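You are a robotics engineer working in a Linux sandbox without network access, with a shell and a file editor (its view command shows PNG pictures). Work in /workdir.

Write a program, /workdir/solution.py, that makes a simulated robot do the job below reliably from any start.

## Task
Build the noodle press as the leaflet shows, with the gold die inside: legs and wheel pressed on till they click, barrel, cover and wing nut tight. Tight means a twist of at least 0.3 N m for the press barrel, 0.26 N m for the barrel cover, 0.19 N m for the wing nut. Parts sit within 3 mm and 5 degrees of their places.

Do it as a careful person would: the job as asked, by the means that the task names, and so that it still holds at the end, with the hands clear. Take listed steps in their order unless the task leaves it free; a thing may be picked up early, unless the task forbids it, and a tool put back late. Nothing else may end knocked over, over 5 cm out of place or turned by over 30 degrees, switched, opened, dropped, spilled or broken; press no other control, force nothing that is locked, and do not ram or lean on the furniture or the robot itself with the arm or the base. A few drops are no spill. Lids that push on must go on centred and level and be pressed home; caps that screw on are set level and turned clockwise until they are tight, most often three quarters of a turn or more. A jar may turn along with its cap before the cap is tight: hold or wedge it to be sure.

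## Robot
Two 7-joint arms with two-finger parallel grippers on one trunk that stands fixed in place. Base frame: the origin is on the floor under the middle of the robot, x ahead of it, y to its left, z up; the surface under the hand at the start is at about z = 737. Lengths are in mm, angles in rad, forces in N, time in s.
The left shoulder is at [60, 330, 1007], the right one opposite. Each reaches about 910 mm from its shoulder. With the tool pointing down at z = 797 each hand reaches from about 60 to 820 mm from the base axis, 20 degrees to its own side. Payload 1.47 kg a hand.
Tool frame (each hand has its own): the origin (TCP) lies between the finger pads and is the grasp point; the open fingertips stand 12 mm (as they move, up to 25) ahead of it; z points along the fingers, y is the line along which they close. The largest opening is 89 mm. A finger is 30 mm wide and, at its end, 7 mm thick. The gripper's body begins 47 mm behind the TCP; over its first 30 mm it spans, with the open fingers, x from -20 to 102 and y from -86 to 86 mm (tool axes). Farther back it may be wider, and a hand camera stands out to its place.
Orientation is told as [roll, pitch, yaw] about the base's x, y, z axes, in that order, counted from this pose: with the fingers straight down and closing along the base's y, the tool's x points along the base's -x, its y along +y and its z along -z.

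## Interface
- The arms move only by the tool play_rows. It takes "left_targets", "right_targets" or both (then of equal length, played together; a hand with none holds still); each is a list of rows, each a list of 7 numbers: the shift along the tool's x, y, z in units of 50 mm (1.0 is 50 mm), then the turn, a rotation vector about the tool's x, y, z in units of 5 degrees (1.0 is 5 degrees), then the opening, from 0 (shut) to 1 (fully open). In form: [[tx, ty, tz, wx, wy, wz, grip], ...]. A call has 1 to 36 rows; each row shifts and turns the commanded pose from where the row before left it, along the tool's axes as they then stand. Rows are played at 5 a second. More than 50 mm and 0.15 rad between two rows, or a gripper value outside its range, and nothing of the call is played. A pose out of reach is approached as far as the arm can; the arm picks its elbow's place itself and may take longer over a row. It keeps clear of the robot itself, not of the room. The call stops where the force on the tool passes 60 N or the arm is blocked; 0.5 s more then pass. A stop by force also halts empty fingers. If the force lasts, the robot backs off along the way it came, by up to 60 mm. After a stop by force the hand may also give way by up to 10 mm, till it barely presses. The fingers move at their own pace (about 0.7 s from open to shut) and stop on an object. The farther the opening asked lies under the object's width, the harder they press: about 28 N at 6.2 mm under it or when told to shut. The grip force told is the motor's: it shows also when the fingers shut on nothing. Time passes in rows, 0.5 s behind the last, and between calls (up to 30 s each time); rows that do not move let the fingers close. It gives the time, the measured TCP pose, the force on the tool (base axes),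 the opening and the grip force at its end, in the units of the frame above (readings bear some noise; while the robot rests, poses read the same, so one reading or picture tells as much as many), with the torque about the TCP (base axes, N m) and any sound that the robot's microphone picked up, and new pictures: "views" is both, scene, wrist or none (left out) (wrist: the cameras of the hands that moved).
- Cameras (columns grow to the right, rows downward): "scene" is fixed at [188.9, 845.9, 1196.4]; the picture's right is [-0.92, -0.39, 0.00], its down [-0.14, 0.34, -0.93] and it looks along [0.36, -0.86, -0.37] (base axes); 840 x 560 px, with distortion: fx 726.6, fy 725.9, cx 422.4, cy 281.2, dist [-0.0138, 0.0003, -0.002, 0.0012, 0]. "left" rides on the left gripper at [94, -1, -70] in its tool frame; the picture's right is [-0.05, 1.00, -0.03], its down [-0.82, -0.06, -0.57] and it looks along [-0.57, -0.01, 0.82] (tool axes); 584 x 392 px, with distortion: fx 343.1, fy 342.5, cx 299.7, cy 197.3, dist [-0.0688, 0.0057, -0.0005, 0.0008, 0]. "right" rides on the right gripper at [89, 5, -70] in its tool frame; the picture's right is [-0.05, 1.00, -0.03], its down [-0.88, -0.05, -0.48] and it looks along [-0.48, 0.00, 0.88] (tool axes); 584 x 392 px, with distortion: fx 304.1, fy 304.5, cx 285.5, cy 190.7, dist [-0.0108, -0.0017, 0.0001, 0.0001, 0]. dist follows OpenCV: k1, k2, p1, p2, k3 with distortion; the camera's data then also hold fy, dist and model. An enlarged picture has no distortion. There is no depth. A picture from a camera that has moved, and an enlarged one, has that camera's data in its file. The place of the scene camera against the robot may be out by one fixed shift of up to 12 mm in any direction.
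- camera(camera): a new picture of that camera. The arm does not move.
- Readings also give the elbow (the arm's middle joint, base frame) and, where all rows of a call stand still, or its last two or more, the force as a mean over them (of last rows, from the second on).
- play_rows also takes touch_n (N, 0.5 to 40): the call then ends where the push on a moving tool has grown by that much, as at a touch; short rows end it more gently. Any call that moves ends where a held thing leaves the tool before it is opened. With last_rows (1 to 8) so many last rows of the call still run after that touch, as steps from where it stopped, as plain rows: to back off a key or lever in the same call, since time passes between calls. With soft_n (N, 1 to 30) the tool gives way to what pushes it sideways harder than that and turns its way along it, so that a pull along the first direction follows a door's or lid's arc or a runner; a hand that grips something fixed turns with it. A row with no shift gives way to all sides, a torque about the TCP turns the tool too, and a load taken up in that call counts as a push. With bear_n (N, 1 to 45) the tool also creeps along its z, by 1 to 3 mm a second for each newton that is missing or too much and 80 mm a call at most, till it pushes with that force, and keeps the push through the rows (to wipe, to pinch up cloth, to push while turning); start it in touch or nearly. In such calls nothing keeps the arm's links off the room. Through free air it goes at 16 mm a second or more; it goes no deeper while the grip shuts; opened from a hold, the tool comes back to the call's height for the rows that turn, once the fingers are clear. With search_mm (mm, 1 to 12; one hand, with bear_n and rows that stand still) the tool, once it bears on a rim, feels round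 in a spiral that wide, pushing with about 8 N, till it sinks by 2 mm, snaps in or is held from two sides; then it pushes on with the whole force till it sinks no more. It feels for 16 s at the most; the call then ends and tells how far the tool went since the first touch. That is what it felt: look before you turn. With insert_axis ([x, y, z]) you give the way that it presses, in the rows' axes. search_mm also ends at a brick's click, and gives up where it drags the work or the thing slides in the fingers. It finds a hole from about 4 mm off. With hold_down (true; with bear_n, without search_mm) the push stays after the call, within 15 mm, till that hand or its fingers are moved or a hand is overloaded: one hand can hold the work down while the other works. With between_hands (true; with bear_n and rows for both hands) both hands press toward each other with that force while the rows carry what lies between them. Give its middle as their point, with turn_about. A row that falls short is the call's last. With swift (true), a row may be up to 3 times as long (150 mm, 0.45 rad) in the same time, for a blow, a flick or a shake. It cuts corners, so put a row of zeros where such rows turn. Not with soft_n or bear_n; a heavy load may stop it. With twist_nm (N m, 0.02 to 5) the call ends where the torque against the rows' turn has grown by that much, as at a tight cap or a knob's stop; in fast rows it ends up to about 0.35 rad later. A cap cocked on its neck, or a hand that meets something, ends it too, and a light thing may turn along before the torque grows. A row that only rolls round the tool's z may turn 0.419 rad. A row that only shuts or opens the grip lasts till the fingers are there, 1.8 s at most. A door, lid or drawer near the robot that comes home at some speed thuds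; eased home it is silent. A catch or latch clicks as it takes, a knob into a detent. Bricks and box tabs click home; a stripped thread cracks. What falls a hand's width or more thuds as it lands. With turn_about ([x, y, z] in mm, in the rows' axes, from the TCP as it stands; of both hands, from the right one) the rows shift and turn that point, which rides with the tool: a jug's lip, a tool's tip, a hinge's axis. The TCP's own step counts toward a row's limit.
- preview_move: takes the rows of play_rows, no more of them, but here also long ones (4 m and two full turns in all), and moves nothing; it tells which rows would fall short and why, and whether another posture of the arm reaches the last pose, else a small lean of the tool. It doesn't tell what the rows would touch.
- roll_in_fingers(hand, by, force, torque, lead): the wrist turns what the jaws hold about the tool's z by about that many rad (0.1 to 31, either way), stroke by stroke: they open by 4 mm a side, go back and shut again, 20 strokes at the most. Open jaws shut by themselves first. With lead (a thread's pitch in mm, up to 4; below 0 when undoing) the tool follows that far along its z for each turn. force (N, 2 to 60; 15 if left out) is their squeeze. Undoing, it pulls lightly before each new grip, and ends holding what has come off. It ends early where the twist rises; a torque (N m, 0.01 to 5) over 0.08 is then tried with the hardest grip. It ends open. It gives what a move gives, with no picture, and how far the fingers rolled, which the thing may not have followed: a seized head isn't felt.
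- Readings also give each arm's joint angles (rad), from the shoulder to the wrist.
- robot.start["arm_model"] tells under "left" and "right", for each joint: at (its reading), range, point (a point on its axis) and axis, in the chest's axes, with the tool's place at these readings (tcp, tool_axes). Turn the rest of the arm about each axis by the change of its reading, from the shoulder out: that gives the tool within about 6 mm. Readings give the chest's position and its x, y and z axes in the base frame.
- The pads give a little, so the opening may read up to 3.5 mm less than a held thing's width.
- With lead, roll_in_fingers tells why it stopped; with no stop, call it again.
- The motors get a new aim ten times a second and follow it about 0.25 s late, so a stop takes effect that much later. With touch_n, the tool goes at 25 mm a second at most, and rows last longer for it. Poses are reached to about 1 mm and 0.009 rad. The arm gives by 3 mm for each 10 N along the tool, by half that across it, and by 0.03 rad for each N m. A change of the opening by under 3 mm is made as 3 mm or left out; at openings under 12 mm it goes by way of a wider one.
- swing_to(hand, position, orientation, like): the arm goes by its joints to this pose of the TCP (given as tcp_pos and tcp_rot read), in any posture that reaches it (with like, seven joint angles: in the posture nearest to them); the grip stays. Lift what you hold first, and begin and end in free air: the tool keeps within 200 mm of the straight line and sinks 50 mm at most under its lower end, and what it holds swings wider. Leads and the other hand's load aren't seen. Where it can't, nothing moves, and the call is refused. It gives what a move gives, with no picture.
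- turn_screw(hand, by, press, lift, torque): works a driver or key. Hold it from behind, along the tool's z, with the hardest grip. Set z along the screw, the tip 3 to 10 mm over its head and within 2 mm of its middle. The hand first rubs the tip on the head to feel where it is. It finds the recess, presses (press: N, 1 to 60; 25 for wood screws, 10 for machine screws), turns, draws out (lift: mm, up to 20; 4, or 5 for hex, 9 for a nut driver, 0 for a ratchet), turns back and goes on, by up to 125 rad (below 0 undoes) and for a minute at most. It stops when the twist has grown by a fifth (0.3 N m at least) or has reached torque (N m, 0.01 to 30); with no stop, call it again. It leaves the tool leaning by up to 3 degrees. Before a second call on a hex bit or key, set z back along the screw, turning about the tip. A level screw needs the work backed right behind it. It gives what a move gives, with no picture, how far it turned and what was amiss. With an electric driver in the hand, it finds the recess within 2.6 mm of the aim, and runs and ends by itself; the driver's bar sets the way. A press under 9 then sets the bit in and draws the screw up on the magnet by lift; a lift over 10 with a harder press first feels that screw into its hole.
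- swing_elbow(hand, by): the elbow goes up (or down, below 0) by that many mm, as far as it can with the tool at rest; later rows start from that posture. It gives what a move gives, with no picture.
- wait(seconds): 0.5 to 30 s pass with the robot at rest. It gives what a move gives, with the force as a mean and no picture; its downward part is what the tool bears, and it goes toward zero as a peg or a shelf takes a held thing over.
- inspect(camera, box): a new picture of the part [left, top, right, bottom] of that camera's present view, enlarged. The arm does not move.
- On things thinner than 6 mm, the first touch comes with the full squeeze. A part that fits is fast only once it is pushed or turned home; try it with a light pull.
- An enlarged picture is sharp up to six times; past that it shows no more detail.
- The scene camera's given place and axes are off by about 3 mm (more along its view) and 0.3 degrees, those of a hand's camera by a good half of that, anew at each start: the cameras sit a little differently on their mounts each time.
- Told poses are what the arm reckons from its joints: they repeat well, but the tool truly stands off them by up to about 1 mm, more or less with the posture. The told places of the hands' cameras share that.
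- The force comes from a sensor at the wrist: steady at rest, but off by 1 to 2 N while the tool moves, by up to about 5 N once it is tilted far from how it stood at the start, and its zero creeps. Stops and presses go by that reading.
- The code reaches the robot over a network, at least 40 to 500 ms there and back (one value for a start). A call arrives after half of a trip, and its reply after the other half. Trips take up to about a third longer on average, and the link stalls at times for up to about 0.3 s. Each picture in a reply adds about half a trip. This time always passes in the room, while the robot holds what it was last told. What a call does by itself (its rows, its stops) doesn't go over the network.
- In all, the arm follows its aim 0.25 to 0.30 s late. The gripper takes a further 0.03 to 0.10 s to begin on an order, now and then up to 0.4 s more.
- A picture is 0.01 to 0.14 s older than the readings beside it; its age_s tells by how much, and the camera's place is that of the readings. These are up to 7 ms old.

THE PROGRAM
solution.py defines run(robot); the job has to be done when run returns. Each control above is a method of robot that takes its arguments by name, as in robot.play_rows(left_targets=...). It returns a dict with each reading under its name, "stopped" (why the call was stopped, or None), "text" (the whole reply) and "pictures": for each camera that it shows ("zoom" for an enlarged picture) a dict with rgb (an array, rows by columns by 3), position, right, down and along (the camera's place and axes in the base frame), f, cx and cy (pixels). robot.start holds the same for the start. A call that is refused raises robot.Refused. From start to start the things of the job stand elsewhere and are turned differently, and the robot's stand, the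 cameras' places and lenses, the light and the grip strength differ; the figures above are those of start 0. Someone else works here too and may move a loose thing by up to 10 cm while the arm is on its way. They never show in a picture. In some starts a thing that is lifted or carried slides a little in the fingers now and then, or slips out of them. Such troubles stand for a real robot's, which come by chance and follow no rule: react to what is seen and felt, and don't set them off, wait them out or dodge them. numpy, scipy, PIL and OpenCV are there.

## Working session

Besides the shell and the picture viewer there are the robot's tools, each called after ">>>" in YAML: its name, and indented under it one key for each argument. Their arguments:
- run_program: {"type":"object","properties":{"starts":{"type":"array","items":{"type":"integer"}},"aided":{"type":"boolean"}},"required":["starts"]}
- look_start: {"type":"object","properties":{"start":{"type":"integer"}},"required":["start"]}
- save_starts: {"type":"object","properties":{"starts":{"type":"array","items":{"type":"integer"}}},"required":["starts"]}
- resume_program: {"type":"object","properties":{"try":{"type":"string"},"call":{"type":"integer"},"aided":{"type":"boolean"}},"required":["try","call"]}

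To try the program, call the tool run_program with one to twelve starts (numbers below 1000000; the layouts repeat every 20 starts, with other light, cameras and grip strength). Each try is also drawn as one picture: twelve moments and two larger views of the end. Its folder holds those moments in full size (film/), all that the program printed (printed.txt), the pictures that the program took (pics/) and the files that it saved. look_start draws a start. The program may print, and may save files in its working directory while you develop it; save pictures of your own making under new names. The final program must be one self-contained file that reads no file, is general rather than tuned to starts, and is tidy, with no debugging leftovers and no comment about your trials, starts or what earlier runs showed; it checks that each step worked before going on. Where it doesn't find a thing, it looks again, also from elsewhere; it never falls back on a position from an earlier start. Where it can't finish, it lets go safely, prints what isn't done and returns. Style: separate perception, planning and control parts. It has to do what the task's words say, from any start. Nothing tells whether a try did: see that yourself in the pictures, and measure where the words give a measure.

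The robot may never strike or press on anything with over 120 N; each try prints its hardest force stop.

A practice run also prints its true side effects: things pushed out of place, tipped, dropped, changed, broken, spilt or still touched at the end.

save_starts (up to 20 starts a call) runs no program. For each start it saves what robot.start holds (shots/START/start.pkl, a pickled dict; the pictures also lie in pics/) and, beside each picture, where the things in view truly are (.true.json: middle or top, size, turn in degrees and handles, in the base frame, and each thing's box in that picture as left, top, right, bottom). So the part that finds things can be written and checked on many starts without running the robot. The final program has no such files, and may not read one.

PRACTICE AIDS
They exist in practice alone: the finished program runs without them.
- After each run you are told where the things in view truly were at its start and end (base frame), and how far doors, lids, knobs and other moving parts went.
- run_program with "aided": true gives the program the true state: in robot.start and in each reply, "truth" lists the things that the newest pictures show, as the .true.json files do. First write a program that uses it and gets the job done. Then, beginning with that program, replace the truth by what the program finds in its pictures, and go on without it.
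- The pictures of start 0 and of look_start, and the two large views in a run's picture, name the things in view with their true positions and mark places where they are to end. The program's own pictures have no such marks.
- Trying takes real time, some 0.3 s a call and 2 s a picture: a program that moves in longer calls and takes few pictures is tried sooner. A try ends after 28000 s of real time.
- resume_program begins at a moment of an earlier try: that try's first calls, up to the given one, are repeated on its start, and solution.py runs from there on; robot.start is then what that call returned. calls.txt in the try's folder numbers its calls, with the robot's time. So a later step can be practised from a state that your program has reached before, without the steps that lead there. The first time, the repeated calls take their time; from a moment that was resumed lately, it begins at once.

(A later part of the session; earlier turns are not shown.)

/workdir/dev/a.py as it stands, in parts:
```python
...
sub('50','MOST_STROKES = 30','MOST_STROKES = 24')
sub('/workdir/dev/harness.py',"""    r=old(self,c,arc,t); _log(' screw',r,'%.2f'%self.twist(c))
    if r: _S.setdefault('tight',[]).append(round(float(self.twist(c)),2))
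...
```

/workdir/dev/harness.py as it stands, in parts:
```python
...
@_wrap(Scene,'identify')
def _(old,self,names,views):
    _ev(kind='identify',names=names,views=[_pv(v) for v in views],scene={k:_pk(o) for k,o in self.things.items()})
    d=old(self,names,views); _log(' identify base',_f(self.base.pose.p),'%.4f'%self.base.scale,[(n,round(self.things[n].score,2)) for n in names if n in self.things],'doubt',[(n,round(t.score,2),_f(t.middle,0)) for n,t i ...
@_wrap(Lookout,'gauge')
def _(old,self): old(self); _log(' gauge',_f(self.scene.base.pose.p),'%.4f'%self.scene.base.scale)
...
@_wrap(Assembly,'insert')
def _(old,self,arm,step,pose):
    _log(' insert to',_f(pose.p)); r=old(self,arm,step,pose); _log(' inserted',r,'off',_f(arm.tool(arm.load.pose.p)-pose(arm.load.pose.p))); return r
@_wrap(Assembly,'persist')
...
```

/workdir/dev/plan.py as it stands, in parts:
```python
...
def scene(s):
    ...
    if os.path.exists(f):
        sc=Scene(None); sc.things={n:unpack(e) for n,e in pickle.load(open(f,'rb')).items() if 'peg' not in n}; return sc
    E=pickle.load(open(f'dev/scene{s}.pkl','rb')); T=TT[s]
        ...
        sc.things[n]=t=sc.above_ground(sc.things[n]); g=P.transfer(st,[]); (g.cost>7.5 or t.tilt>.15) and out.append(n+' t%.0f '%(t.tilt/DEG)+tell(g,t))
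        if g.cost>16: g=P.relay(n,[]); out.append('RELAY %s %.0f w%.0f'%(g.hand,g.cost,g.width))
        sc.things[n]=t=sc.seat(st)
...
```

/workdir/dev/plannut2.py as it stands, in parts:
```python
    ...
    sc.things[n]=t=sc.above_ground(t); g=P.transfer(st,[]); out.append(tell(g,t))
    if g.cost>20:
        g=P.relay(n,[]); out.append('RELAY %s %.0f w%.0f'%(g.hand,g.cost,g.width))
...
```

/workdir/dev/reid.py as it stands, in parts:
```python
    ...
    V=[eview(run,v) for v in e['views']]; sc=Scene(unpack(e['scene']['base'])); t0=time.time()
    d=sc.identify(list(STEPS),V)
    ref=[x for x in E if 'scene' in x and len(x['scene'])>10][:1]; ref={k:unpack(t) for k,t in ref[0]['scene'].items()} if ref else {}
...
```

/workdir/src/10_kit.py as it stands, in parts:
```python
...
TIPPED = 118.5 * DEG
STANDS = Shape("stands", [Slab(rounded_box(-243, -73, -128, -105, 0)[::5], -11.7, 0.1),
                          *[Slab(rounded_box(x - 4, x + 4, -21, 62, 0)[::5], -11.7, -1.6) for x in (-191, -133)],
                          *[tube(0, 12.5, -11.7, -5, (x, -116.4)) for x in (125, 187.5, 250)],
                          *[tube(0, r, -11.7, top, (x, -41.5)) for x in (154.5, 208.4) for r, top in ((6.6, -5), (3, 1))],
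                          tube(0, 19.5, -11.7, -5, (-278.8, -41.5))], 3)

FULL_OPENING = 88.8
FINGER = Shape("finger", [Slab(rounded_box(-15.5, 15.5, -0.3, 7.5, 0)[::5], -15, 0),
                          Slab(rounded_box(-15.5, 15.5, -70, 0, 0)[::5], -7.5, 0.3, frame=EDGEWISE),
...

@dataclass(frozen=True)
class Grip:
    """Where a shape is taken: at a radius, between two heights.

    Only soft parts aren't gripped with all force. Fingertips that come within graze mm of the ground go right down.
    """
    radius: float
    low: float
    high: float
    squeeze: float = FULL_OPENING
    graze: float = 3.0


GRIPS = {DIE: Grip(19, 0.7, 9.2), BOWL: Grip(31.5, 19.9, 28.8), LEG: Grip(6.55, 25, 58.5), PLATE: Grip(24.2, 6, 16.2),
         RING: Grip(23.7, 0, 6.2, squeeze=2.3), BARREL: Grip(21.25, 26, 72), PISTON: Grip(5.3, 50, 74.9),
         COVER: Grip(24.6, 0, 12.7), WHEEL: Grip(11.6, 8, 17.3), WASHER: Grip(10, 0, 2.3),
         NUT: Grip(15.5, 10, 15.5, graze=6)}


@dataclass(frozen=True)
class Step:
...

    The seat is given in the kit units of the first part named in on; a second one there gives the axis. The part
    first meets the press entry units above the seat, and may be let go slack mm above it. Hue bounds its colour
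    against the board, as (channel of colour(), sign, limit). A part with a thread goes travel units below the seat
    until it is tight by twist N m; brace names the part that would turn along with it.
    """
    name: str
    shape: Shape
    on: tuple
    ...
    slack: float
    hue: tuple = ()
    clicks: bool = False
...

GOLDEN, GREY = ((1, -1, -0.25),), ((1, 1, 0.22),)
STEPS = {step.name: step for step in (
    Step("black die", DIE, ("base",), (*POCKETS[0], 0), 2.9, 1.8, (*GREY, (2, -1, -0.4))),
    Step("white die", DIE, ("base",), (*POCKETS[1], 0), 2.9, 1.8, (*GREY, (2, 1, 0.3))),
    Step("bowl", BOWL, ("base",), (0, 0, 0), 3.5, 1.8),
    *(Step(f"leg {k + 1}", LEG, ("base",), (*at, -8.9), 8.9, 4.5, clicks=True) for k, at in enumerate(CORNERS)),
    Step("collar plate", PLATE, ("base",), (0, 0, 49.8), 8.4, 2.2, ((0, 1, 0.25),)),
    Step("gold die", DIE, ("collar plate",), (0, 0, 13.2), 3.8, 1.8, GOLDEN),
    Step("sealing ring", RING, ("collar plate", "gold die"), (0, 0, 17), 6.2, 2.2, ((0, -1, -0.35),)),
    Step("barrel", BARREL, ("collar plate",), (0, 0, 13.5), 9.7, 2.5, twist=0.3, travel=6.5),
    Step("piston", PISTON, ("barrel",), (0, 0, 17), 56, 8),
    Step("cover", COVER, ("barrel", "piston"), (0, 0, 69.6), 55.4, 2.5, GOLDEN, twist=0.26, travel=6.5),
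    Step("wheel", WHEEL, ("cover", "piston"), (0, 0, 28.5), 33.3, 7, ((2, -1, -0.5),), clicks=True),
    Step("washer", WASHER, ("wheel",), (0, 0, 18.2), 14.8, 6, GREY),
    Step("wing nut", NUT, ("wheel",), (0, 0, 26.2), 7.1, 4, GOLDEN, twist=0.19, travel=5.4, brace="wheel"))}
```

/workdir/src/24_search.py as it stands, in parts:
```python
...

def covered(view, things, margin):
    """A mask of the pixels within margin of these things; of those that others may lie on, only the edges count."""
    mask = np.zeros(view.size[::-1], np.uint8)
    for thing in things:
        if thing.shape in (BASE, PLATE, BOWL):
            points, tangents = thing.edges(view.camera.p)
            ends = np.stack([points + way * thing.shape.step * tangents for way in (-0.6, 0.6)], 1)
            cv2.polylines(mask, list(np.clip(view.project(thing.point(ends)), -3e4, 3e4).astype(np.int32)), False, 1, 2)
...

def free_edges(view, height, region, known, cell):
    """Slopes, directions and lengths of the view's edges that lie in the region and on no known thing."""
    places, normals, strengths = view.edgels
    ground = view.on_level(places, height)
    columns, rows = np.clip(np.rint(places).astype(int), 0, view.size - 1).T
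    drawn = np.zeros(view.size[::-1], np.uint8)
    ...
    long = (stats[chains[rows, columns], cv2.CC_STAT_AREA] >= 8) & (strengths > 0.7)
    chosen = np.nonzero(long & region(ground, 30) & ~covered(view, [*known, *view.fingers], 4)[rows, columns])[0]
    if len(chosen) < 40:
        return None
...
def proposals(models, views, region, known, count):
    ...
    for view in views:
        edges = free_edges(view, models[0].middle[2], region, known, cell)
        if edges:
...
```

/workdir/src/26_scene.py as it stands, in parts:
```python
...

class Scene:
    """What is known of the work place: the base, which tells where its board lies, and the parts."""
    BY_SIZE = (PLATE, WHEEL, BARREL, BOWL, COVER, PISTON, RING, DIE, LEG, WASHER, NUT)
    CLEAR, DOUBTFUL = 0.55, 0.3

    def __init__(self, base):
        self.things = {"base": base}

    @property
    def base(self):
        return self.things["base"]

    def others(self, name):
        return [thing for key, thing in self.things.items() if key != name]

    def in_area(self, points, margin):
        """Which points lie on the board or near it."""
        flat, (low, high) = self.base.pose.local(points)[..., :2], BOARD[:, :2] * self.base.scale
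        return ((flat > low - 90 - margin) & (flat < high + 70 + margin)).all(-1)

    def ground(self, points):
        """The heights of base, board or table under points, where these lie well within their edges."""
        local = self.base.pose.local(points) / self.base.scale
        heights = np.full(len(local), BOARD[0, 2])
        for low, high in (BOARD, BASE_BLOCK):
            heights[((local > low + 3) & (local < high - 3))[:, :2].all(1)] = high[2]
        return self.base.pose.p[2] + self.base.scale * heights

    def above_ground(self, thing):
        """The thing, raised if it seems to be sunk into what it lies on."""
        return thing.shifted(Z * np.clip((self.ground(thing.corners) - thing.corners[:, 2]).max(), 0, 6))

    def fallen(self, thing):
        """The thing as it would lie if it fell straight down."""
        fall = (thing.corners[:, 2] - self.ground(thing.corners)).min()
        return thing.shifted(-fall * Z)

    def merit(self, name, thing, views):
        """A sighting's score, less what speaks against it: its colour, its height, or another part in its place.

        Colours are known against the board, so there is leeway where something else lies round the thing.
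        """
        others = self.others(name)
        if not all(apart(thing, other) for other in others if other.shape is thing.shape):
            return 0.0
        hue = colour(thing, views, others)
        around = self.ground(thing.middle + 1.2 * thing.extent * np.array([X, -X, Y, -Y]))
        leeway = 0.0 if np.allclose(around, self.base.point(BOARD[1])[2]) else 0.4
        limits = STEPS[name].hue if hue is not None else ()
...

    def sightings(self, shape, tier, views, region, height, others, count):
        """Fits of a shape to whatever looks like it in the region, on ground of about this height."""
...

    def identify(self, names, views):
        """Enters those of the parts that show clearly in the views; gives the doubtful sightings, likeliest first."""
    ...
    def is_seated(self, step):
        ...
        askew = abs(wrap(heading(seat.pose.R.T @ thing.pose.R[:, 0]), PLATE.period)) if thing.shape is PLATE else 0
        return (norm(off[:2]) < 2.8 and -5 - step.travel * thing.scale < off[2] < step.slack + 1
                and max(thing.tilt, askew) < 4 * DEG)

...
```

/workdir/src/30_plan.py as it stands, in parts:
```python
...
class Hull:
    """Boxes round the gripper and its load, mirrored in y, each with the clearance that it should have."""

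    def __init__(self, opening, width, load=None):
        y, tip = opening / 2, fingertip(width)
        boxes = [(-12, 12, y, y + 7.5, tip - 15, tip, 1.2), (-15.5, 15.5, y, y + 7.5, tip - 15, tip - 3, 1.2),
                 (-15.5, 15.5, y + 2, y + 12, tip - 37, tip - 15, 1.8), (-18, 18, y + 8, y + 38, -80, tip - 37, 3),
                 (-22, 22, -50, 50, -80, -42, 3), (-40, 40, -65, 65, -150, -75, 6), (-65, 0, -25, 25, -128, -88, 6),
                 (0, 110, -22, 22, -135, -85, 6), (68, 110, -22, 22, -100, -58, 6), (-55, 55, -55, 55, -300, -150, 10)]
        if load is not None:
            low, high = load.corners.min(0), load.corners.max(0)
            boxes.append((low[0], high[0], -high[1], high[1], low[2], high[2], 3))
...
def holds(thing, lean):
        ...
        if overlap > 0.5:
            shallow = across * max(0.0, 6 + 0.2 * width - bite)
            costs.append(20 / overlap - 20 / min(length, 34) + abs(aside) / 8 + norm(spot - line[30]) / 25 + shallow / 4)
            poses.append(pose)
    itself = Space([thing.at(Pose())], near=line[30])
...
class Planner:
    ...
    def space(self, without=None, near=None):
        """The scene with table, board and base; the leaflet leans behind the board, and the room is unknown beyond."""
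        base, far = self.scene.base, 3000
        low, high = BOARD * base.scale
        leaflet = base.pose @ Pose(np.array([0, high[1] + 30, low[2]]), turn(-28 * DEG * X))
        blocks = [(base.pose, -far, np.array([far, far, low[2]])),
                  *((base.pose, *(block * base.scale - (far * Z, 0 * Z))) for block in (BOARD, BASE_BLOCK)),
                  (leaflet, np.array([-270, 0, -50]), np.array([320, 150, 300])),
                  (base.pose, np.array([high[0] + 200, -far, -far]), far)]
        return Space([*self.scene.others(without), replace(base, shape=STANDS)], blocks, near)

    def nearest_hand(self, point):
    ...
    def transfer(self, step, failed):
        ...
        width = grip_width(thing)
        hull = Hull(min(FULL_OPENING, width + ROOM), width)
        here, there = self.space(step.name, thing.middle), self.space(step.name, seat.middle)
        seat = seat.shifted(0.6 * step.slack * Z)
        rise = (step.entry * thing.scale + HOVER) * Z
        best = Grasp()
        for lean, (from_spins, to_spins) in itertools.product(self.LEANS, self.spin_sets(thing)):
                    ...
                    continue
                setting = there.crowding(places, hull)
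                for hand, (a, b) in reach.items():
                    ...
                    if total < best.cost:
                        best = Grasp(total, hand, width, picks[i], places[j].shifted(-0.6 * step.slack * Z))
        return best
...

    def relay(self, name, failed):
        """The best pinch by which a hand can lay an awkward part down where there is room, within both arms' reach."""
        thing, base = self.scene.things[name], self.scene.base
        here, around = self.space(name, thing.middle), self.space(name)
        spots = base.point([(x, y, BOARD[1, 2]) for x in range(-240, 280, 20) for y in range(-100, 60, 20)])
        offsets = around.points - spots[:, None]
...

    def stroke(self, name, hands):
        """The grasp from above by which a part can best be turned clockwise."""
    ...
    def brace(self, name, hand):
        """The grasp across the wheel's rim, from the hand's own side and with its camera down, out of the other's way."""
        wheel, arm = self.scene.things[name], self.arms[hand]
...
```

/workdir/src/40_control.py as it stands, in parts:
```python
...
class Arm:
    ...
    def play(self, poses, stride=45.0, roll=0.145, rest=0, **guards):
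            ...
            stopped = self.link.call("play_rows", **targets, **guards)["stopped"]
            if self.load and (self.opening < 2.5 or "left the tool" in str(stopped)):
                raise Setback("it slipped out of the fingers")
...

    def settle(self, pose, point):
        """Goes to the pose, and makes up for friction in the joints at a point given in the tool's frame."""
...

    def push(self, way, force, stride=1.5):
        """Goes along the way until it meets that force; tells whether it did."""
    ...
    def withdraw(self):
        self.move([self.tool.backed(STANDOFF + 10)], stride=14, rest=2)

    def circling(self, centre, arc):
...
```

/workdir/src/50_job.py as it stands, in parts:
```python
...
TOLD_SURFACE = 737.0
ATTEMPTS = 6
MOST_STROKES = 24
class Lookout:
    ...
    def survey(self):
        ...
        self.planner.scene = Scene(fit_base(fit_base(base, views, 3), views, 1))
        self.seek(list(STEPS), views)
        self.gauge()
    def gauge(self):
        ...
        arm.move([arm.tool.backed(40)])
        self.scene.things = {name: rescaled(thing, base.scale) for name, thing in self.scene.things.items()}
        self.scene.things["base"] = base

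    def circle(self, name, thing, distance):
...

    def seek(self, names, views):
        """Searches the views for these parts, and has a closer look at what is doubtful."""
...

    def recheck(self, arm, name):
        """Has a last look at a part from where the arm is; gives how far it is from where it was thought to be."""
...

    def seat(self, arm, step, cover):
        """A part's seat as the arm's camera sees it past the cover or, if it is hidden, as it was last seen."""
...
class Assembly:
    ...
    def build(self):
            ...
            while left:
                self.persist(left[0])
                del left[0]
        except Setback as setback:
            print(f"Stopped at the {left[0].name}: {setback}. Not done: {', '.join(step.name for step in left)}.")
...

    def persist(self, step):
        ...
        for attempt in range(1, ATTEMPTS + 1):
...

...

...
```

```bash
cd /workdir/dev && cat > /tmp/e.py <<'E'
from sub import *
# kit
between('10','''    The seat is given in the kit units''','''    """
    name: str''','''    The seat is given in the kit units of the first part named in on; a second one there gives the axis. The part
    first meets the press entry units above the seat, and may be let go slack mm above it. A part with a thread goes
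    travel units below the seat until it is tight by twist N m; brace names the part that would turn along with it.
''')
sub('10','''@dataclass(frozen=True)
class Step:''','''@dataclass(frozen=True)
class Hue:
    """Bounds on one channel of a part's colour against the board; they have some leeway against other ground."""
    channel: int
    low: float = -np.inf
    high: float = np.inf
    leeway: float = 0.4

    def excess(self, tones, on_board):
        beyond = max(self.low - tones[self.channel], tones[self.channel] - self.high)
        return max(0.0, beyond - (0.0 if on_board else self.leeway))


RED, BLUE = Hue(0, low=0.25), Hue(0, high=-0.35, leeway=0.15)
GREY, GOLDEN = Hue(1, low=0.22), Hue(1, high=-0.25, leeway=0)
BRIGHT, DARK = Hue(2, low=0.3), Hue(2, high=-0.4)


@dataclass(frozen=True)
class Step:''')
between('10','GOLDEN, GREY = ((1','','''STEPS = {step.name: step for step in (
    Step("black die", DIE, ("base",), (*POCKETS[0], 0), 2.9, 2.2, (GREY, DARK)),
    Step("white die", DIE, ("base",), (*POCKETS[1], 0), 2.9, 2.2, (GREY, BRIGHT)),
    Step("bowl", BOWL, ("base",), (0, 0, 0), 3.5, 2.3),
    *(Step(f"leg {k + 1}", LEG, ("base",), (*at, -8.9), 8.9, 4.5, clicks=True) for k, at in enumerate(CORNERS)),
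    Step("collar plate", PLATE, ("base",), (0, 0, 49.8), 8.4, 2.2, (RED,)),
    Step("gold die", DIE, ("collar plate",), (0, 0, 13.2), 3.8, 2, (GOLDEN,)),
    Step("sealing ring", RING, ("collar plate", "gold die"), (0, 0, 17), 6.2, 5.5, (BLUE,)),
    Step("barrel", BARREL, ("collar plate",), (0, 0, 13.5), 9.7, 2.5, twist=0.3, travel=6.5),
    Step("piston", PISTON, ("barrel",), (0, 0, 17), 56, 8),
    Step("cover", COVER, ("barrel", "piston"), (0, 0, 69.6), 55.4, 2.5, (GOLDEN,), twist=0.26, travel=6.5),
    Step("wheel", WHEEL, ("cover", "piston"), (0, 0, 28.5), 33.3, 7, (DARK,), clicks=True),
    Step("washer", WASHER, ("wheel",), (0, 0, 18.2), 14.8, 6, (GREY,)),
    Step("wing nut", NUT, ("wheel",), (0, 0, 26.2), 7.1, 4, (GOLDEN,), twist=0.19, travel=5.4, brace="wheel"))}
''')
sub('10','    hue: tuple = ()','    hues: tuple = ()')
between('10','STANDS = Shape(','FULL_OPENING = 88.8','''STANDS = Shape("stands", [
    Slab(rounded_box(-243, -73, -128, -105, 0)[::5], -11.7, 0.1),
    *[Slab(rounded_box(x - 4, x + 4, -21, 62, 0)[::5], -11.7, -1.6) for x in (-191, -133)],
    *[tube(0, 12.5, -11.7, -5, (x, -116.4)) for x in (125, 187.5, 250)],
    *[tube(0, r, -11.7, top, (x, -41.5)) for x in (154.5, 208.4) for r, top in ((6.6, -5), (3, 1))],
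    tube(0, 19.5, -11.7, -5, (-278.8, -41.5))], 3)

''')
# search
sub('24','def covered(view, things, margin):','def covered(view, things, margin, floor=-np.inf):')
sub('24','''    for thing in things:
        if thing.shape in (BASE, PLATE, BOWL):
            points, tangents = thing.edges(view.camera.p)
''','''    under = [thing for thing in things if thing.middle[2] < floor]
    for thing in things:
        if thing.shape in (BASE, PLATE, BOWL) or thing in under:
            points, tangents = thing.edges(view.camera.p, under)
''')
sub('24','''def free_edges(view, height, region, known, cell):
    """Slopes, directions and lengths of the view's edges that lie in the region and on no known thing."""
    places, normals, strengths = view.edgels
    ground = view.on_level(places, height)
''','''def free_edges(view, model, region, known, cell):
    """Slopes, directions and lengths of the edges that lie in the region, at the model's height, on no known thing."""
    places, normals, strengths = view.edgels
    ground = view.on_level(places, model.middle[2])
''')
sub('24','''    chosen = np.nonzero(long & region(ground, 30) & ~covered(view, [*known, *view.fingers], 4)[rows, columns])[0]
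''','''    taken = covered(view, [*known, *view.fingers], 4, model.corners[:, 2].min())[rows, columns]
    chosen = np.nonzero(long & region(ground, 30) & ~taken)[0]
''')
sub('24','free_edges(view, models[0].middle[2], region','free_edges(view, models[0], region')
# scene
between('26','class Scene:','    def above_ground','''class Scene:
    """What is known of the work place: the board, the base, the parts, and which of these are mounted."""
    BY_SIZE = (PLATE, WHEEL, BARREL, BOWL, COVER, PISTON, RING, DIE, LEG, WASHER, NUT)
    CERTAIN, CLEAR, DOUBTFUL = 0.7, 0.54, 0.3

    def __init__(self, base):
        self.things, self.mounted = {"base": base}, []
        self.board = replace(base, shape=STANDS)

    @property
    def base(self):
        return self.things["base"]

    def others(self, name):
        return [thing for key, thing in self.things.items() if key != name]

    def regauged(self, base):
        """The same scene round a base of better known size."""
        scene = Scene(base)
        scene.things = {**{name: rescaled(thing, base.scale) for name, thing in self.things.items()}, "base": base}
        return scene

    def in_area(self, points, margin):
        """Which points lie on the board or near it."""
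        flat, (low, high) = self.board.pose.local(points)[..., :2], BOARD[:, :2] * self.board.scale
        return ((flat > low - 90 - margin) & (flat < high + 70 + margin)).all(-1)

    def ground(self, points):
        """The heights of base, board or table under points, where these lie well within their edges."""
        heights = np.full(len(points), BOARD[0, 2])
        for thing, (low, high) in ((self.board, BOARD), (self.base, BASE_BLOCK)):
            local = thing.pose.local(points) / thing.scale
            heights[((local > low + 3) & (local < high - 3))[:, :2].all(1)] = high[2]
        return self.board.pose.p[2] + self.board.scale * heights

''')
between('26','    def merit(','    def sightings','''    def merit(self, name, thing, views):
        """A sighting's score, less what speaks against it: its colour, its height, or another part in its place."""
        others, (table, board) = self.others(name), self.board.point(BOARD)[:, 2]
        if not all(apart(thing, other) for other in others if other.shape is thing.shape):
            return 0.0
        tones = colour(thing, views, others)
        on_board = np.allclose(self.ground(thing.middle + 1.2 * thing.extent * np.array([X, -X, Y, -Y])), board)
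        off_colour = 0 if tones is None else sum(hue.excess(tones, on_board) for hue in STEPS[name].hues)
        return thing.score - 0.02 * max(0.0, table - 6 - thing.corners[:, 2].min()) - 1.2 * off_colour

''')
between('26','    def identify(','    def seat(','''    def identify(self, names, views, enough):
        """Enters those parts that show well enough in the views; gives the doubtful sightings, likeliest first."""
        doubtful, floors = [], [(self.in_area, self.board.point(BOARD[1])[2])]
        if "collar plate" in self.mounted:
            plate = self.things["collar plate"]
            floors.append((vicinity(plate, plate.extent), plate.middle[2]))
        for tier, shape, floor in itertools.product(range(4), self.BY_SIZE, floors):
            wanted = [name for name in names if STEPS[name].shape is shape and name not in self.things]
            if not wanted:
                continue
            found = self.sightings(shape, tier, views, *floor, self.others(None), len(wanted) + 7)
            rated = [(self.merit(name, thing, views), name, thing) for thing in found for name in wanted]
            for merit, name, thing in sorted(rated, key=lambda entry: -entry[0]):
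                if name not in self.things and merit > enough and self.merit(name, thing, views) > enough:
                    self.things[name] = thing
                elif merit > self.DOUBTFUL:
                    doubtful.append((merit, name, thing))
        return [entry[1:] for entry in sorted(doubtful, key=lambda entry: -entry[0]) if entry[1] not in self.things]

    def recognise(self, name, guess, views):
        """The part as near views show it at about the guessed place, or None."""
        others, height = self.others(name), guess.corners[:, 2].min()
        found = [confirm(guess, views[0], views, others)]
        for tier, enough in enumerate([self.CERTAIN] * 3 + [0.6]):
            if max(self.merit(name, thing, views) for thing in found) < enough:
                found += self.sightings(guess.shape, tier, views, vicinity(guess, 30), height, others, 2)
        best = max(found, key=lambda thing: self.merit(name, thing, views))
        return best if self.merit(name, best, views) > self.CLEAR else None

    def follow_press(self, views):
        """Finds the base anew, and takes the mounted parts along if it has moved."""
        old, others = self.base, self.others("base")
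        found = self.sightings(BASE, 0, views, vicinity(old, 120), old.corners[:, 2].min(), others, 2)
        seen = max(confirm(old, views[0], views, others), *found, key=lambda thing: thing.score).upright()
        seen = seen.shifted((old.middle - seen.middle) * Z)
        if seen.score < 0.45 or norm(seen.corners - old.corners, axis=1).max() < 2.5:
            return
        self.things["base"] = seen
        for name in self.mounted:
            thing = self.things[name].at(seen.pose @ old.pose.inverse() @ self.things[name].pose)
            self.things[name] = thing.shifted((self.seat(STEPS[name]).middle - thing.middle) * (1, 1, 0))

''')
sub('26','''        return (norm(off[:2]) < 2.8 and -5 - step.travel * thing.scale < off[2] < step.slack + 1
''','''        return (norm(off[:2]) < 2.8 and -5 - step.travel * thing.scale < off[2] < (step.slack + 1 if step.clicks else 3)
''')
# plan
sub('30','''    """Boxes round the gripper and its load, mirrored in y, each with the clearance that it should have."""

    def __init__(self, opening, width, load=None):
        y, tip = opening / 2, fingertip(width)
        boxes = [(-12, 12, y, y + 7.5, tip - 15, tip, 1.2), (-15.5, 15.5, y, y + 7.5, tip - 15, tip - 3, 1.2),
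''','''    """Boxes round the gripper and its load, mirrored in y, each with the clearance that it should have.

    If swept, they take in the fingertips' way from this opening to that width.
    """

    def __init__(self, opening, width, load=None, swept=False):
        y, tip = opening / 2, fingertip(width)
        pad = width / 2 if swept else y
        boxes = [(-12, 12, pad, y + 7.5, tip - 15, tip, 1.2), (-15.5, 15.5, pad, y + 7.5, tip - 37, tip - 3, 1.2),
''')
sub('30','''        base, far = self.scene.base, 3000
        low, high = BOARD * base.scale
        leaflet = base.pose @ Pose(np.array([0, high[1] + 30, low[2]]), turn(-28 * DEG * X))
        blocks = [(base.pose, -far, np.array([far, far, low[2]])),
                  *((base.pose, *(block * base.scale - (far * Z, 0 * Z))) for block in (BOARD, BASE_BLOCK)),
                  (leaflet, np.array([-270, 0, -50]), np.array([320, 150, 300])),
                  (base.pose, np.array([high[0] + 200, -far, -far]), far)]
        return Space([*self.scene.others(without), replace(base, shape=STANDS)], blocks, near)
''','''        board, base, far = self.scene.board, self.scene.base, 3000
        low, high = BOARD * board.scale
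        leaflet = board.pose @ Pose(np.array([0, high[1] + 30, low[2]]), turn(-28 * DEG * X))
        blocks = [(board.pose, -far, np.array([far, far, low[2]])), (board.pose, low - far * Z, high),
                  (base.pose, *(BASE_BLOCK * base.scale - (far * Z, 0 * Z))),
                  (leaflet, np.array([-270, 0, -50]), np.array([320, 150, 300])),
                  (board.pose, np.array([high[0] + 200, -far, -far]), far)]
        return Space([*self.scene.others(without), board], blocks, near)
''')
sub('30','hull = Hull(min(FULL_OPENING, width + ROOM), width)','hull = Hull(min(FULL_OPENING, width + ROOM), width, swept=True)')
sub('30','''        thing, base = self.scene.things[name], self.scene.base
        here, around''','''        thing, board = self.scene.things[name], self.scene.board
        here, around''')
sub('30','spots = base.point(','spots = board.point(')
# control
between('40','    def settle(','    def push(','')
sub('40','''            if self.load and (self.opening < 2.5 or "left the tool" in str(stopped)):''','''            if self.load and (self.opening < 2.5 or not guards and "left the tool" in str(stopped)):''')
sub('40','''        self.move([self.tool.backed(STANDOFF + 10)], stride=14, rest=2)
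''','''        """Draws the open fingers back, but never downward."""
        back = np.maximum(-self.tool.axis, (-1, -1, 0.1))
        self.move([self.tool.shifted((STANDOFF + 10) * back)], stride=5, rest=2, touch_n=8)
''')
# job
sub('50','''        self.seek(list(STEPS), views)''','''        self.seek(list(STEPS), views, Scene.CLEAR)''')
sub('50','''        self.scene.things = {name: rescaled(thing, base.scale) for name, thing in self.scene.things.items()}
        self.scene.things["base"] = base
''','''        self.planner.scene = self.scene.regauged(base)
''')
between('50','    def seek(','    def recheck(','''    def seek(self, names, views, enough=Scene.CERTAIN):
        """Searches the views for these parts, and has a closer look at what is doubtful."""
        examined = []
        for name, thing in self.scene.identify(names, views, enough):
            alike = [other for other in examined if other.shape is thing.shape]
            if name not in self.scene.things and len(alike) < 4 and all(apart(thing, other) for other in alike):
                examined.append(thing)
                self.examine(name, thing)

    def locate(self, name):
        """Finds a part as it lies now: where it last was, or else near there, at its seat, or anywhere."""
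        def found(views):
            self.seek([name], views)
            return name in self.scene.things and self.examine(name, self.scene.things[name])

        last = self.scene.things.get(name)
        if last and self.examine(name, last):
            return
        if last and found([view for arm in self.circle(name, last, 330) for view in arm.scan(3)]):
            return
        if not (self.examine(name, self.scene.seat(STEPS[name])) or found(self.overview(self.scene.board.pose, 3))):
            raise Setback("it is nowhere to be seen")

    def locate_press(self):
        base = self.scene.base
        self.scene.follow_press([arm.look(base.corners, 70) for arm in self.circle("base", base, 380)])

''')
sub('50','''                self.persist(left[0])
                del left[0]
''','''                self.persist(left[0])
                self.scene.mounted.append(left.pop(0).name)
''')
between('50','    def persist(','    def mount(','''    def persist(self, step):
        """Tries a step a few times. After a setback the hands are emptied, and the press is looked at anew."""
        self.failed, self.clicks_before = [], self.link.clicks
        for attempt in range(1, ATTEMPTS + 1):
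            try:
                if attempt > 1:
                    self.lookout.locate_press()
                return self.mount(step)
            except Setback:
                for arm in self.hands.arms.values():
                    self.empty(arm, step.name)
                if attempt == ATTEMPTS:
                    raise

    def empty(self, arm, name):
        """Puts back what a hand may still carry and lets go; what it has lost is taken to lie under it."""
        for _ in range(3):
            if arm.load and arm.opening > 2.5:
                with contextlib.suppress(Setback):
                    self.lay_down(arm, name, self.taken_at)
        if arm.load:
            self.scene.things[name] = self.scene.fallen(arm.held)
            arm.load = None
        if arm.gripping:
            with contextlib.suppress(Setback):
                arm.release()
                arm.withdraw()

''')
sub('50','ATTEMPTS = 6','ATTEMPTS = 8')
sub('50','''        arm.settle(top.shifted(-10 * way), 0 * Z)
''','''        arm.move([top.shifted(-10 * way)], stride=8, rest=1)
''')
sub('50','''        arm.move([pose.shifted(min(entry + 15, gap()) * Z)], stride=10)
        arm.settle(pose.shifted(entry * Z), arm.load.pose.p)
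        arm.tare()
        arm.push(-(gap() + 10) * Z, 3)
        for reach in (0, 2.5, 4):
            if gap() > step.slack and reach:
                arm.feel_for_hole(reach)
            if gap() > step.slack:
                arm.push(-(gap() + 10) * Z, 4)
''','''        arm.move([pose.shifted(min(entry + 15, gap()) * Z)], stride=10)
        arm.move([pose.shifted(entry * Z)], stride=8, rest=1)
        arm.tare()
        arm.push(-(gap() + 10) * Z, 3)
        if gap() > step.slack:
            arm.push(-(gap() + 10) * Z, 4)
        if gap() > step.slack:
            arm.feel_for_hole(reach)
        if gap() > step.slack:
            arm.push(-(gap() + 10) * Z, 4)
''')
sub('50','def insert(self, arm, step, pose):','def insert(self, arm, step, pose, reach):')
between('50','    def place(','    def insert(','''    def place(self, arm, step, grasp):
        """Carries the load to its seat, lines it up by sight, sets it in and lets go."""
        hover = (step.entry * self.scene.base.scale + HOVER) * Z
        self.hands.travel(arm.hand, grasp.place.shifted(hover))
        for reach in (2.5, 2.5, 4):
            held = self.lookout.load(arm)
            pose = lined_up(arm.tool, held, self.lookout.seat(arm, step, held))
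            if self.insert(arm, step, pose, reach):
                return self.let_go(arm, step.name)
            arm.relax()
            arm.move([arm.tool.shifted((pose.p + hover - arm.tool.p) * Z)], stride=8, rest=2)
        self.failed.append(grasp.pick)
        raise Setback("it doesn't go into its seat")

''')
sub('50','self.place(arm, step, grasp.place)','self.place(arm, step, grasp)')
sub('/workdir/dev/harness.py','''def _(old,self,arm,step,pose):
    _log(' insert to',_f(pose.p)); r=old(self,arm,step,pose)''','''def _(old,self,arm,step,pose,*a):
    _log(' insert to',_f(pose.p)); r=old(self,arm,step,pose,*a)''')
sub('/workdir/dev/harness.py','def _(old,self,names,views):','def _(old,self,names,views,*a):')
sub('/workdir/dev/harness.py','d=old(self,names,views);','d=old(self,names,views,*a);')
sub('/workdir/dev/harness.py',"@_wrap(Lookout,'gauge')","""@_wrap(Scene,'follow_press')
def _(old,self,views):
    b=self.base; _ev(kind='follow',views=[_pv(v) for v in views],scene={k:_pk(o) for k,o in self.things.items()}); old(self,views); _log(' follow',[v.id for v in views],'%.2f'%self.base.score,_f(self.base.middle-b.middle))
@_wrap(Lookout,'gauge')""")
sub('/workdir/dev/reid.py','sc.identify(list(STEPS),V)','sc.identify(list(STEPS),V,Scene.CLEAR)')
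sub('/workdir/dev/plan.py',"sc=Scene(None); sc.things={n:unpack(e) for n,e in pickle.load(open(f,'rb')).items() if 'peg' not in n}; return sc","return mkscene({n:e for n,e in pickle.load(open(f,'rb')).items() if 'peg' not in n})")
open('/workdir/dev/lib.py','a').write('''def mkscene(d):
    sc=Scene(unpack(d['base'])); sc.things={k:unpack(t) for k,t in d.items()}; return sc
''')
E
PYTHONPATH=. python /tmp/e.py; cd ..; export OMP_NUM_THREADS=1 OPENBLAS_NUM_THREADS=1; python dev/lint.py; cat > dev/t1.py <<'E'
from plan import *
run='020_start39'; E=events(run)
for e in E:
    if e['kind']=='recognise' and e['call']>830:
        sc=mkscene(e['scene']); V=[eview(run,v) for v in e['views']]; t0=time.time(); t=sc.recognise(e['name'],unpack(e['guess']),V); print(e['call'],t and (round(t.score,2),t.middle,t.tilt),'%.1fs'%(time.time()-t0))
e=[e for e in E if e['kind']=='transfer' and e['call']>800][0]; sc=mkscene(e['scene']); P=Planner(pickle.load(open('shots/39/start.pkl','rb'))); P.scene=sc; st=STEPS['wing nut']; t=sc.things[st.name]
g=P.transfer(st,[]); print(tell(g,t)); H=Hull(g.opening,g.width,swept=True)
for d in (0,8):
    o=Pose(d*X); print(P.space(st.name,t.middle).gaps([g.pick@o],H),P.space(st.name,g.place.p).gaps([g.place@o],H),P.arms[g.hand].strain([g.pick@o,g.place@o]),sep='\n')
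E
python dev/t1.py
```

```text
undefined set()
unused ['__matmul__', '__call__']
long [(1191, 121), (1396, 122), (1426, 121)]
attrs {'argmax', 'min', 'any', 'reshape', 'T', 'mean', 'update', 'as_matrix', 'prod', 'values', 'as_rotvec', 'ravel', 'join', 'items', 'from_matrix', 'get', 'transpose', 'append', 'tolist', 'suppress', 'max', 'pop', 'as_euler', 'from_euler', 'astype', 'from_rotvec', 'Refused', 'query', 'all', 'remove', 'sum'}
838 (0.76, array([ 623.58, -102.06,  971.74]), np.float64(0.020046332578802374)) 0.9s
862 None 2.8s
912 None 3.0s
962 None 3.1s
966 None 2.6s
1016 None 3.2s
1020 None 3.2s
1024 None 3.4s
r19 L118 x-0 b2
[[  1.84   4.81  11.62  26.29  55.17  78.27 101.17  29.52   8.27  94.52]]
[[ 6.58  3.53  3.53  1.61  8.94 32.57 35.75 50.13 73.34 31.15]]
[0.39 1.69]
[[  1.77   4.75   5.28  26.27  55.17  70.27 100.15  28.94   5.8   82.79]]
[[10.72  8.81  8.82  6.75  8.94 34.54 37.91 51.94 80.64 38.22]]
[0.39 1.69]
```

```bash
cd /workdir/dev && cat > /tmp/e.py <<'E'
from sub import *
sub('10','''    Only soft parts aren't gripped with all force. Fingertips that come within graze mm of the ground go right down.
''','''    Only soft parts aren't gripped with all force. Fingertips that come within graze mm of the ground go right down.
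    The part may drop by some mm into its seat, so that the fingers stay clear.
''')
sub('10','''    graze: float = 3.0
''','''    graze: float = 3.0
    drop: float = 1.2
''')
sub('10','WASHER: Grip(10, 0, 2.3)','WASHER: Grip(10, 0, 2.3, drop=3.6)')
sub('10','graze=6)','graze=6, drop=0)')
sub('30','''        seat = seat.shifted(0.6 * step.slack * Z)
        rise = (step.entry * thing.scale + HOVER) * Z
''','''        drop, rise = GRIPS[thing.shape].drop * Z, (step.entry * thing.scale + HOVER) * Z
''')
sub('30','setting = there.crowding(places, hull)','setting = there.crowding([place.shifted(drop) for place in places], hull)')
sub('30','places[j].shifted(-0.6 * step.slack * Z))','places[j])')
sub('30','''            shallow = across * max(0.0, 6 + 0.2 * width - bite)
            costs.append(20 / overlap - 20 / min(length, 34) + abs(aside) / 8 + norm(spot - line[30]) / 25 + shallow / 4)
''','''            shallow = across * max(0.0, 6 + 0.2 * width - bite) / 4
            costs.append(20 / overlap - 20 / min(length, 34) + abs(aside) / 8 + norm(spot - line[30]) / 25 + shallow)
''')
sub('30','''"""The grasp across the wheel's rim, from the hand's own side and with its camera down, out of the other's way."""''','''"""The grasp across the wheel's rim from the hand's own side, with its camera down out of the other's way."""''')
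sub('/workdir/dev/plan.py','g.cost>16','g.cost>20')
E
PYTHONPATH=. python /tmp/e.py; cd ..; export OMP_NUM_THREADS=1 OPENBLAS_NUM_THREADS=1; python dev/lint.py | grep long; cat src/*.py | awk 'length>120'; cat > dev/t2.py <<'E'
from plan import *
rng=np.random.default_rng(0)
for run,k in (('020_start39',-1),('020_start39',0),('020_start21',0)):
    E=events(run); e=[e for e in E if e['kind']=='identify'][k]; V=[eview(run,v) for v in e['views']]
    if k==0: e=[e for e in E if e['kind']=='state'][0]
    for d,a in ((0,0),(4,.03),(12,.12),(70,.4)):
        sc=mkscene(e['scene']); b=sc.base; sc.mounted=list(STEPS)[:-1] if k else []; ch=Pose().turned(turn(a*Z),b.pose.p).shifted(d*level(rng.uniform(0,6)))
        for n in ['base',*sc.mounted]: sc.things[n]=sc.things[n].at(ch@sc.things[n].pose)
        t0=time.time(); sc.follow_press(showing(V,b)); print(run,k,d,'%.2f'%sc.base.score,'err %.1f'%norm(sc.base.corners-b.corners,axis=1).max(),'%.0fs'%(time.time()-t0),end=' | ')
    print()
E
(python dev/t2.py & python dev/plan.py 0 1 4 6 11 19; wait)
```

```text
long [(1427, 121)]
        """A pose with the fingers' edges on the ends of the lying nut's wings, and the way its raised wing goes down."""
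0 14 barrel t105 r11 L90 b17; wing nut t90 NONE; RELAY right 7 w20; B r1 L-75  h105
020_start39 -1 0 0.66 err 0.0 2s | 020_start39 -1 4 0.67 err 0.6 2s | 020_start39 -1 12 0.51 err 0.6 2s | 020_start39 -1 70 0.66 err 120.8 1s | 
020_start39 0 0 0.72 err 0.0 2s | 020_start39 0 4 0.71 err 1.0 2s | 020_start39 0 12 0.71 err 1.0 2s | 020_start39 0 70 0.71 err 1.0 2s | 
020_start21 0 0 0.71 err 0.0 2s | 020_start21 0 4 0.72 err 0.5 2s | 020_start21 0 12 0.72 err 0.5 1s | 020_start21 0 70 0.72 err 0.5 1s | 
1 14 bowl t13 l3 L16 b14; gold die r8 b1; wing nut t90 NONE; RELAY right 4 w19; B l1 L-75  h-105
4 17 barrel t97 r13 L90 b8; wing nut t118 l15 L118 x-8 b3; B l1 L-75  h-105
6 14 bowl t22 l3 L24 b14; wing nut t89 NONE; RELAY right 5 w19; B l1 L-75  h-105
11 15 bowl t14 l2 L8 b9; gold die r8 b1; barrel t97 l11 L70 b16; B r1 L-75  h105
19 17 barrel t97 r21 L100 b6; RELAY None 30 w0; wing nut t90 NONE; RELAY left 5 w35; B l1 L-75  h-105
```

```bash
cd /workdir/dev && cat > /tmp/e.py <<'E'
from sub import *
between('26','    def follow_press(','    def seat(','''    def follow_press(self, views):
        """Finds the base anew, and takes the mounted parts along if it has moved."""
        def carried(base):
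            return [part.at(base.pose @ old.pose.inverse() @ part.pose) for part in map(self.things.get, self.mounted)]

        old = self.base
        guesses = [old, *self.sightings(BASE, 0, views, vicinity(old, 120), old.corners[:, 2].min(), (), 2)]
        seen = max((confirm(guess, views[0], views, carried(guess)) for guess in guesses), key=lambda base: base.score)
        seen = seen.upright().shifted((old.middle - seen.middle) * Z)
        if seen.score > 0.45 and norm(seen.corners - old.corners, axis=1).max() > 2.5:
            self.things["base"] = seen
            for name, part in zip(self.mounted, carried(seen)):
                self.things[name] = part.shifted((self.seat(STEPS[name]).middle - part.middle) * (1, 1, 0))

''')
sub('30','''"""A pose with the fingers' edges on the ends of the lying nut's wings, and the way its raised wing goes down."""''','''"""A pose with the fingers' edges on the lying nut's wing tips, and the way that its raised wing goes down."""''')
E
PYTHONPATH=. python /tmp/e.py; cd ..; export OMP_NUM_THREADS=1 OPENBLAS_NUM_THREADS=1; cat > dev/t3.py <<'E'
from plan import *
s=19; sc=scene(s); P=Planner(pickle.load(open(f'shots/{s}/start.pkl','rb'))); P.scene=sc
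for n,st in STEPS.items():
    if n=='barrel': break
    sc.things[n]=sc.seat(st)
t=sc.things[n]=sc.above_ground(sc.things[n]); print(t.middle,t.pose.axis,{k:np.round(o.middle-t.middle) for k,o in sc.things.items() if norm((o.middle-t.middle)[:2])<140})
here=P.space(n,t.middle); G=sorted(pinches(t),key=lambda g:g.cost)
for g in G[:30:3]: print(round(g.cost,1),round(g.width),round(heading(g.pick.R[:,0])/DEG),g.pick.p-t.middle,here.gaps([g.pick,g.pick.backed(30)],Hull(g.opening,g.width)).min(0).round())
E
(python dev/t2.py & python dev/t3.py; wait); dev/lg.sh 020_start39 '== barrel mount' 'barrel tighten' | grep -v "^  \." | cut -c1-150
```

```text
[ 687.29 -277.81  771.21] [ 0.99 -0.05 -0.12] {'black die': array([-34.,  83., -10.]), 'white die': array([-103.,   87.,  -10.]), 'leg 1': array([-19., 128.,  13.]), 'barrel': array([0., 0., 0.]), 'piston': array([ 21., -64.,  34.])}
1.0 49 -3 [ 0.    0.03 14.17] [ 8. 10. 15. -1.  7. -5. 34. 29. 17. 68.]
1.0 49 177 [ 0.    0.03 14.17] [ 8. 10. 15. -1.  7. -5. 34. 37. 76. 68.]
3.4 64 177 [-31.75   1.45  11.48] [ 7. 10. 11. 31. 27. 12. 34. 50. 74. 65.]
4.2 84 87 [ 2.84 -0.13  5.44] [21. 24. 28. 18. 35. 19. -3. 39. 15. 59.]
4.7 49 177 [31.75 -1.4  14.16] [  7.  10.  15. -11.   7.  -5.  34.  37.  54.  68.]
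4.7 49 -3 [31.75 -1.4  14.16] [  7.  10.  15. -11.   7.  -5.  34.   1. -11.  68.]
5.0 67 -168 [-32.79   1.13  10.64] [ 7.  8. 11. 14. 19.  6. 44. 47. 73. 64.]
5.0 67 162 [-32.75   1.86  10.64] [ 7.  7. 11. 32. 43. 27. 18. 65. 69. 64.]
5.3 84 -93 [ 2.84 -0.13 24.13] [31. 29. 40. 27. 35. 19. 58. 13.  1. 78.]
5.7 59 147 [33.43 -6.72 12.44] [ 7.  7.  3. -4.  0. -9. 26. 29. 39. 61.]
020_start39 -1 0 0.66 err 0.0 3s | 020_start39 -1 4 0.70 err 0.6 2s | 020_start39 -1 12 0.70 err 0.6 2s | 020_start39 -1 70 0.70 err 0.6 2s | 
020_start39 0 0 0.72 err 0.0 3s | 020_start39 0 4 0.71 err 1.0 2s | 020_start39 0 12 0.71 err 1.0 2s | 020_start39 0 70 0.71 err 1.0 2s | 
020_start21 0 0 0.71 err 0.0 2s | 020_start21 0 4 0.72 err 0.5 2s | 020_start21 0 12 0.72 err 0.5 2s | 020_start21 0 70 0.72 err 0.5 2s | 
== barrel mount call 414 clock 608.6 real 924
 recognise [416, 418] barrel 0.78 [686.4 -291.1 772.2] t96.7 err[-0.6 -0.1 0.2] T97 guess [686.2 -279.6 770.4] [-0.18  0.21 -0.18]
 plan right cost 21.0 lean 100 x 0 bite 4.4 arc 0
 relay NONE w 0.0
 plan right cost 21.0 lean 100 x 0 bite 4.4 arc 0
 track 420 barrel 0.75 [685.9 -291.5 771.9] t96.7 err[-1.1 -0.5 -0.1] T97 moved [-0.6 -0.5 -0.3]
 track 426 barrel 0.85 [624.9 -101.2 918.2] t0.3 err[-0.1 -0.2 -0.8] T0 moved [0.1 0.0 0.1]
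 track 427 plate 0.00 [623.6 -101.1 824.9] t0.0 err[-1.4 -0.1 0.9] T0 moved [0.0 0.0 0.0]
 insert to [615.6 -85.1 884.1]
 inserted True off [-0.1 -0.6 -1.5]
 track 433 plate 0.62 [623.4 -101.1 824.2] t0.0 err[0.4 -0.1 0.2] T0 moved [-0.1 0.0 -0.7]
 track 434 barrel 0.80 [623.6 -101.5 871.3] t0.1 err[0.6 -0.5 -0.7] T0 moved [0.2 -0.4 -0.1]
 seated True [0.2 -0.4 -0.9]
== barrel tighten call 434 clock 643.9 real 978
```

```bash
cd /workdir; export OMP_NUM_THREADS=1 OPENBLAS_NUM_THREADS=1; cat >> dev/t3.py <<'E'
print(np.array([g.cost for g in G])[-5:], np.isnan([g.cost for g in G]).sum())
C=[here.crowding([g.pick,g.pick.backed(30)],Hull(g.opening,g.width)).sum() for g in G]; print(np.isnan(C).sum(), np.sort(C)[:5])
print(P.relay(n,[]))
old=Kinematics.strain
def f(self,p): r=old(self,p); print(p[0].p,np.sort(r)[:3]); return r
Kinematics.strain=f; P.relay(n,[])
E
python dev/t3.py | tail -8
```

```text
5.7 59 147 [33.43 -6.72 12.44] [ 7.  7.  3. -4.  0. -9. 26. 29. 39. 61.]
[42.32 42.81 42.81 52.68 52.68] 0
0 [0.1  0.17 0.19 0.19 0.2 ]
Grasp(cost=30.0, hand=None, width=0.0, pick=None, place=None, arc=0.0)
[ 687.29 -277.79  785.38] [4993.98 4993.98 5166.86]
[665.91 176.09 785.42] [0.13 0.13 0.13]
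[ 687.29 -277.79  785.38] [0.13 0.13 0.14]
[665.91 176.09 785.42] [3773.85 3773.85 3775.95]
```

```bash
cd /workdir/dev && cat > /tmp/e.py <<'E'
from sub import *
between('30','    def relay(','    def stroke(','''    def free_spot(self, name, hand):
        """A place on the board that has room for a part, within the hand's reach and not far from the other's."""
        spots = self.scene.board.point([(x, y, BOARD[1, 2]) for x in range(-240, 280, 20) for y in range(-100, 60, 20)])
        offsets = self.space(name).points - spots[:, None]
        room = (norm(offsets[..., :2], axis=2) - np.clip(offsets[..., 2] - 10, 0, 100)).min(1)
        crowd = np.exp((self.scene.things[name].extent + 25 - room) / 12)
        afar = np.max([norm(spots - arm.shoulder, axis=1) for arm in self.arms.values()], 0) / 200
        strain = self.arms[hand].strain([Pose(spot + 100 * Z, self.parking(hand).R) for spot in spots])
        return spots[np.argmin(crowd + afar + strain)]

    def relay(self, name, failed):
        """The best pinch by which a hand can lay an awkward part down at a free spot."""
        thing = self.scene.things[name]
        here, grasps = self.space(name, thing.middle), list(pinches(thing))
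        costs = [grasp.cost + here.crowding([grasp.pick, grasp.pick.backed(30)], Hull(grasp.opening, grasp.width)).sum()
                 + repeat_cost(grasp.pick, failed) for grasp in grasps]
        laid = thing.at(thing.pose.turned(righting(thing), thing.middle))
        foot = np.r_[laid.middle[:2], laid.corners[:, 2].min()]
        best = Grasp()
        for hand, arm in self.arms.items() if grasps else ():
            change = laid.pose.shifted(self.free_spot(name, hand) - foot) @ thing.pose.inverse()
            total = costs + arm.strain([g.pick for g in grasps]) + arm.strain([change @ g.pick for g in grasps])
            if total.min() < best.cost:
                grasp = grasps[np.argmin(total)]
                best = replace(grasp, cost=total.min(), hand=hand, place=change @ grasp.pick)
        return best

''')
sub('/workdir/dev/plan.py',"out.append('RELAY %s %.0f w%.0f'%(g.hand,g.cost,g.width))","""out.append('RELAY %s %.0f w%.0f'%(g.hand,g.cost,g.width)); t=t.at(g.place@g.pick.inverse()@t.pose); t=sc.things[n]=sc.fallen(tipped(t)) if needs_tipping(t) else t; out.append(str(np.round(sc.base.pose.local(t.middle)[:2]/t.scale))+tell(P.transfer(st,[]),t))""")
E
PYTHONPATH=. python /tmp/e.py; cd ..; export OMP_NUM_THREADS=1 OPENBLAS_NUM_THREADS=1; (python dev/plan.py 19 0 1 2 5 6 7 8 9 & python dev/plan.py 10 12 13 14 15 16 18 ; wait) | sed 's/; B .*//; s/wing nut/nut/; s/NONE; RELAY//'
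```

```text
10 15 nut t89  left 4 w20; [-160.  -58.]l17 L118 x-8 b2; T r11 L11 b14 arc135
19 18 barrel t97 r21 L100 b6; RELAY right 5 w64; [-160.  -60.]l9 L90 b16; nut t90  left 5 w35; [-158.  -59.]r18 L118 x-8 b2
12 16 barrel t97 r13 L90 b12; nut t91  left 5 w10; [-160.  -58.]r16 L118 x-8 b2
0 14 barrel t105 r11 L90 b17; nut t90  right 7 w20; [177.  21.]r17 L118 x-8 b2
1 15 bowl t13 l3 L16 b14; gold die r8 b1; nut t90  right 4 w19; [-178.  -59.]l17 L118 x-8 b2
13 15 black die r10 b2; barrel t97 r12 L80 b11; nut t89  left 6 w35; [-159.  -62.]r18 L118 x-8 b2
2 13 black die l8 L8 x-8 b1; nut t90  left 9 w35; [-158.  -59.]r19 L118 x-8 b2
14 15 barrel t97 r10 L90 b16; cover t10 r5 L8 b1; nut t89  right 5 w34; [202.  41.]r17 L118 x-8 b2
5 14 washer r10 L16 x-8 b4; nut t88  right 9 w10; [182.  22.]r16 L118 x-8 b2; T l5 b6 arc240
15 14 gold die r8 b1; nut t70 l14 L80 x-8 b2
6 15 bowl t22 l3 L24 b14; nut t89  right 5 w19; [-160.  -63.]l17 L118 x-8 b2
16 15 barrel t97 r9 L90 b17; nut t90  left 5 w36; [-162.  -60.]r17 L118 x-8 b2
7 13 nut t88  right 4 w20; [180.  38.]l20 L100 x8 b2
18 13 barrel t97 l9 L90 b16
8 15 bowl t13 l2 L8 b9; nut t91  right 8 w33; [-162.  -58.]r17 L118 x-8 b2
9 16 black die r8 b1; white die r9 L-8 x8 b1; gold die r9 b0; nut t91  left 5 w36; [-159.  -58.]l17 L118 x-8 b2
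```

```bash
cd /workdir; dev/mk.sh; python dev/lint.py | head -3
```

```text
2159 solution.py
undefined set()
unused ['__call__', '__matmul__']
long []
```

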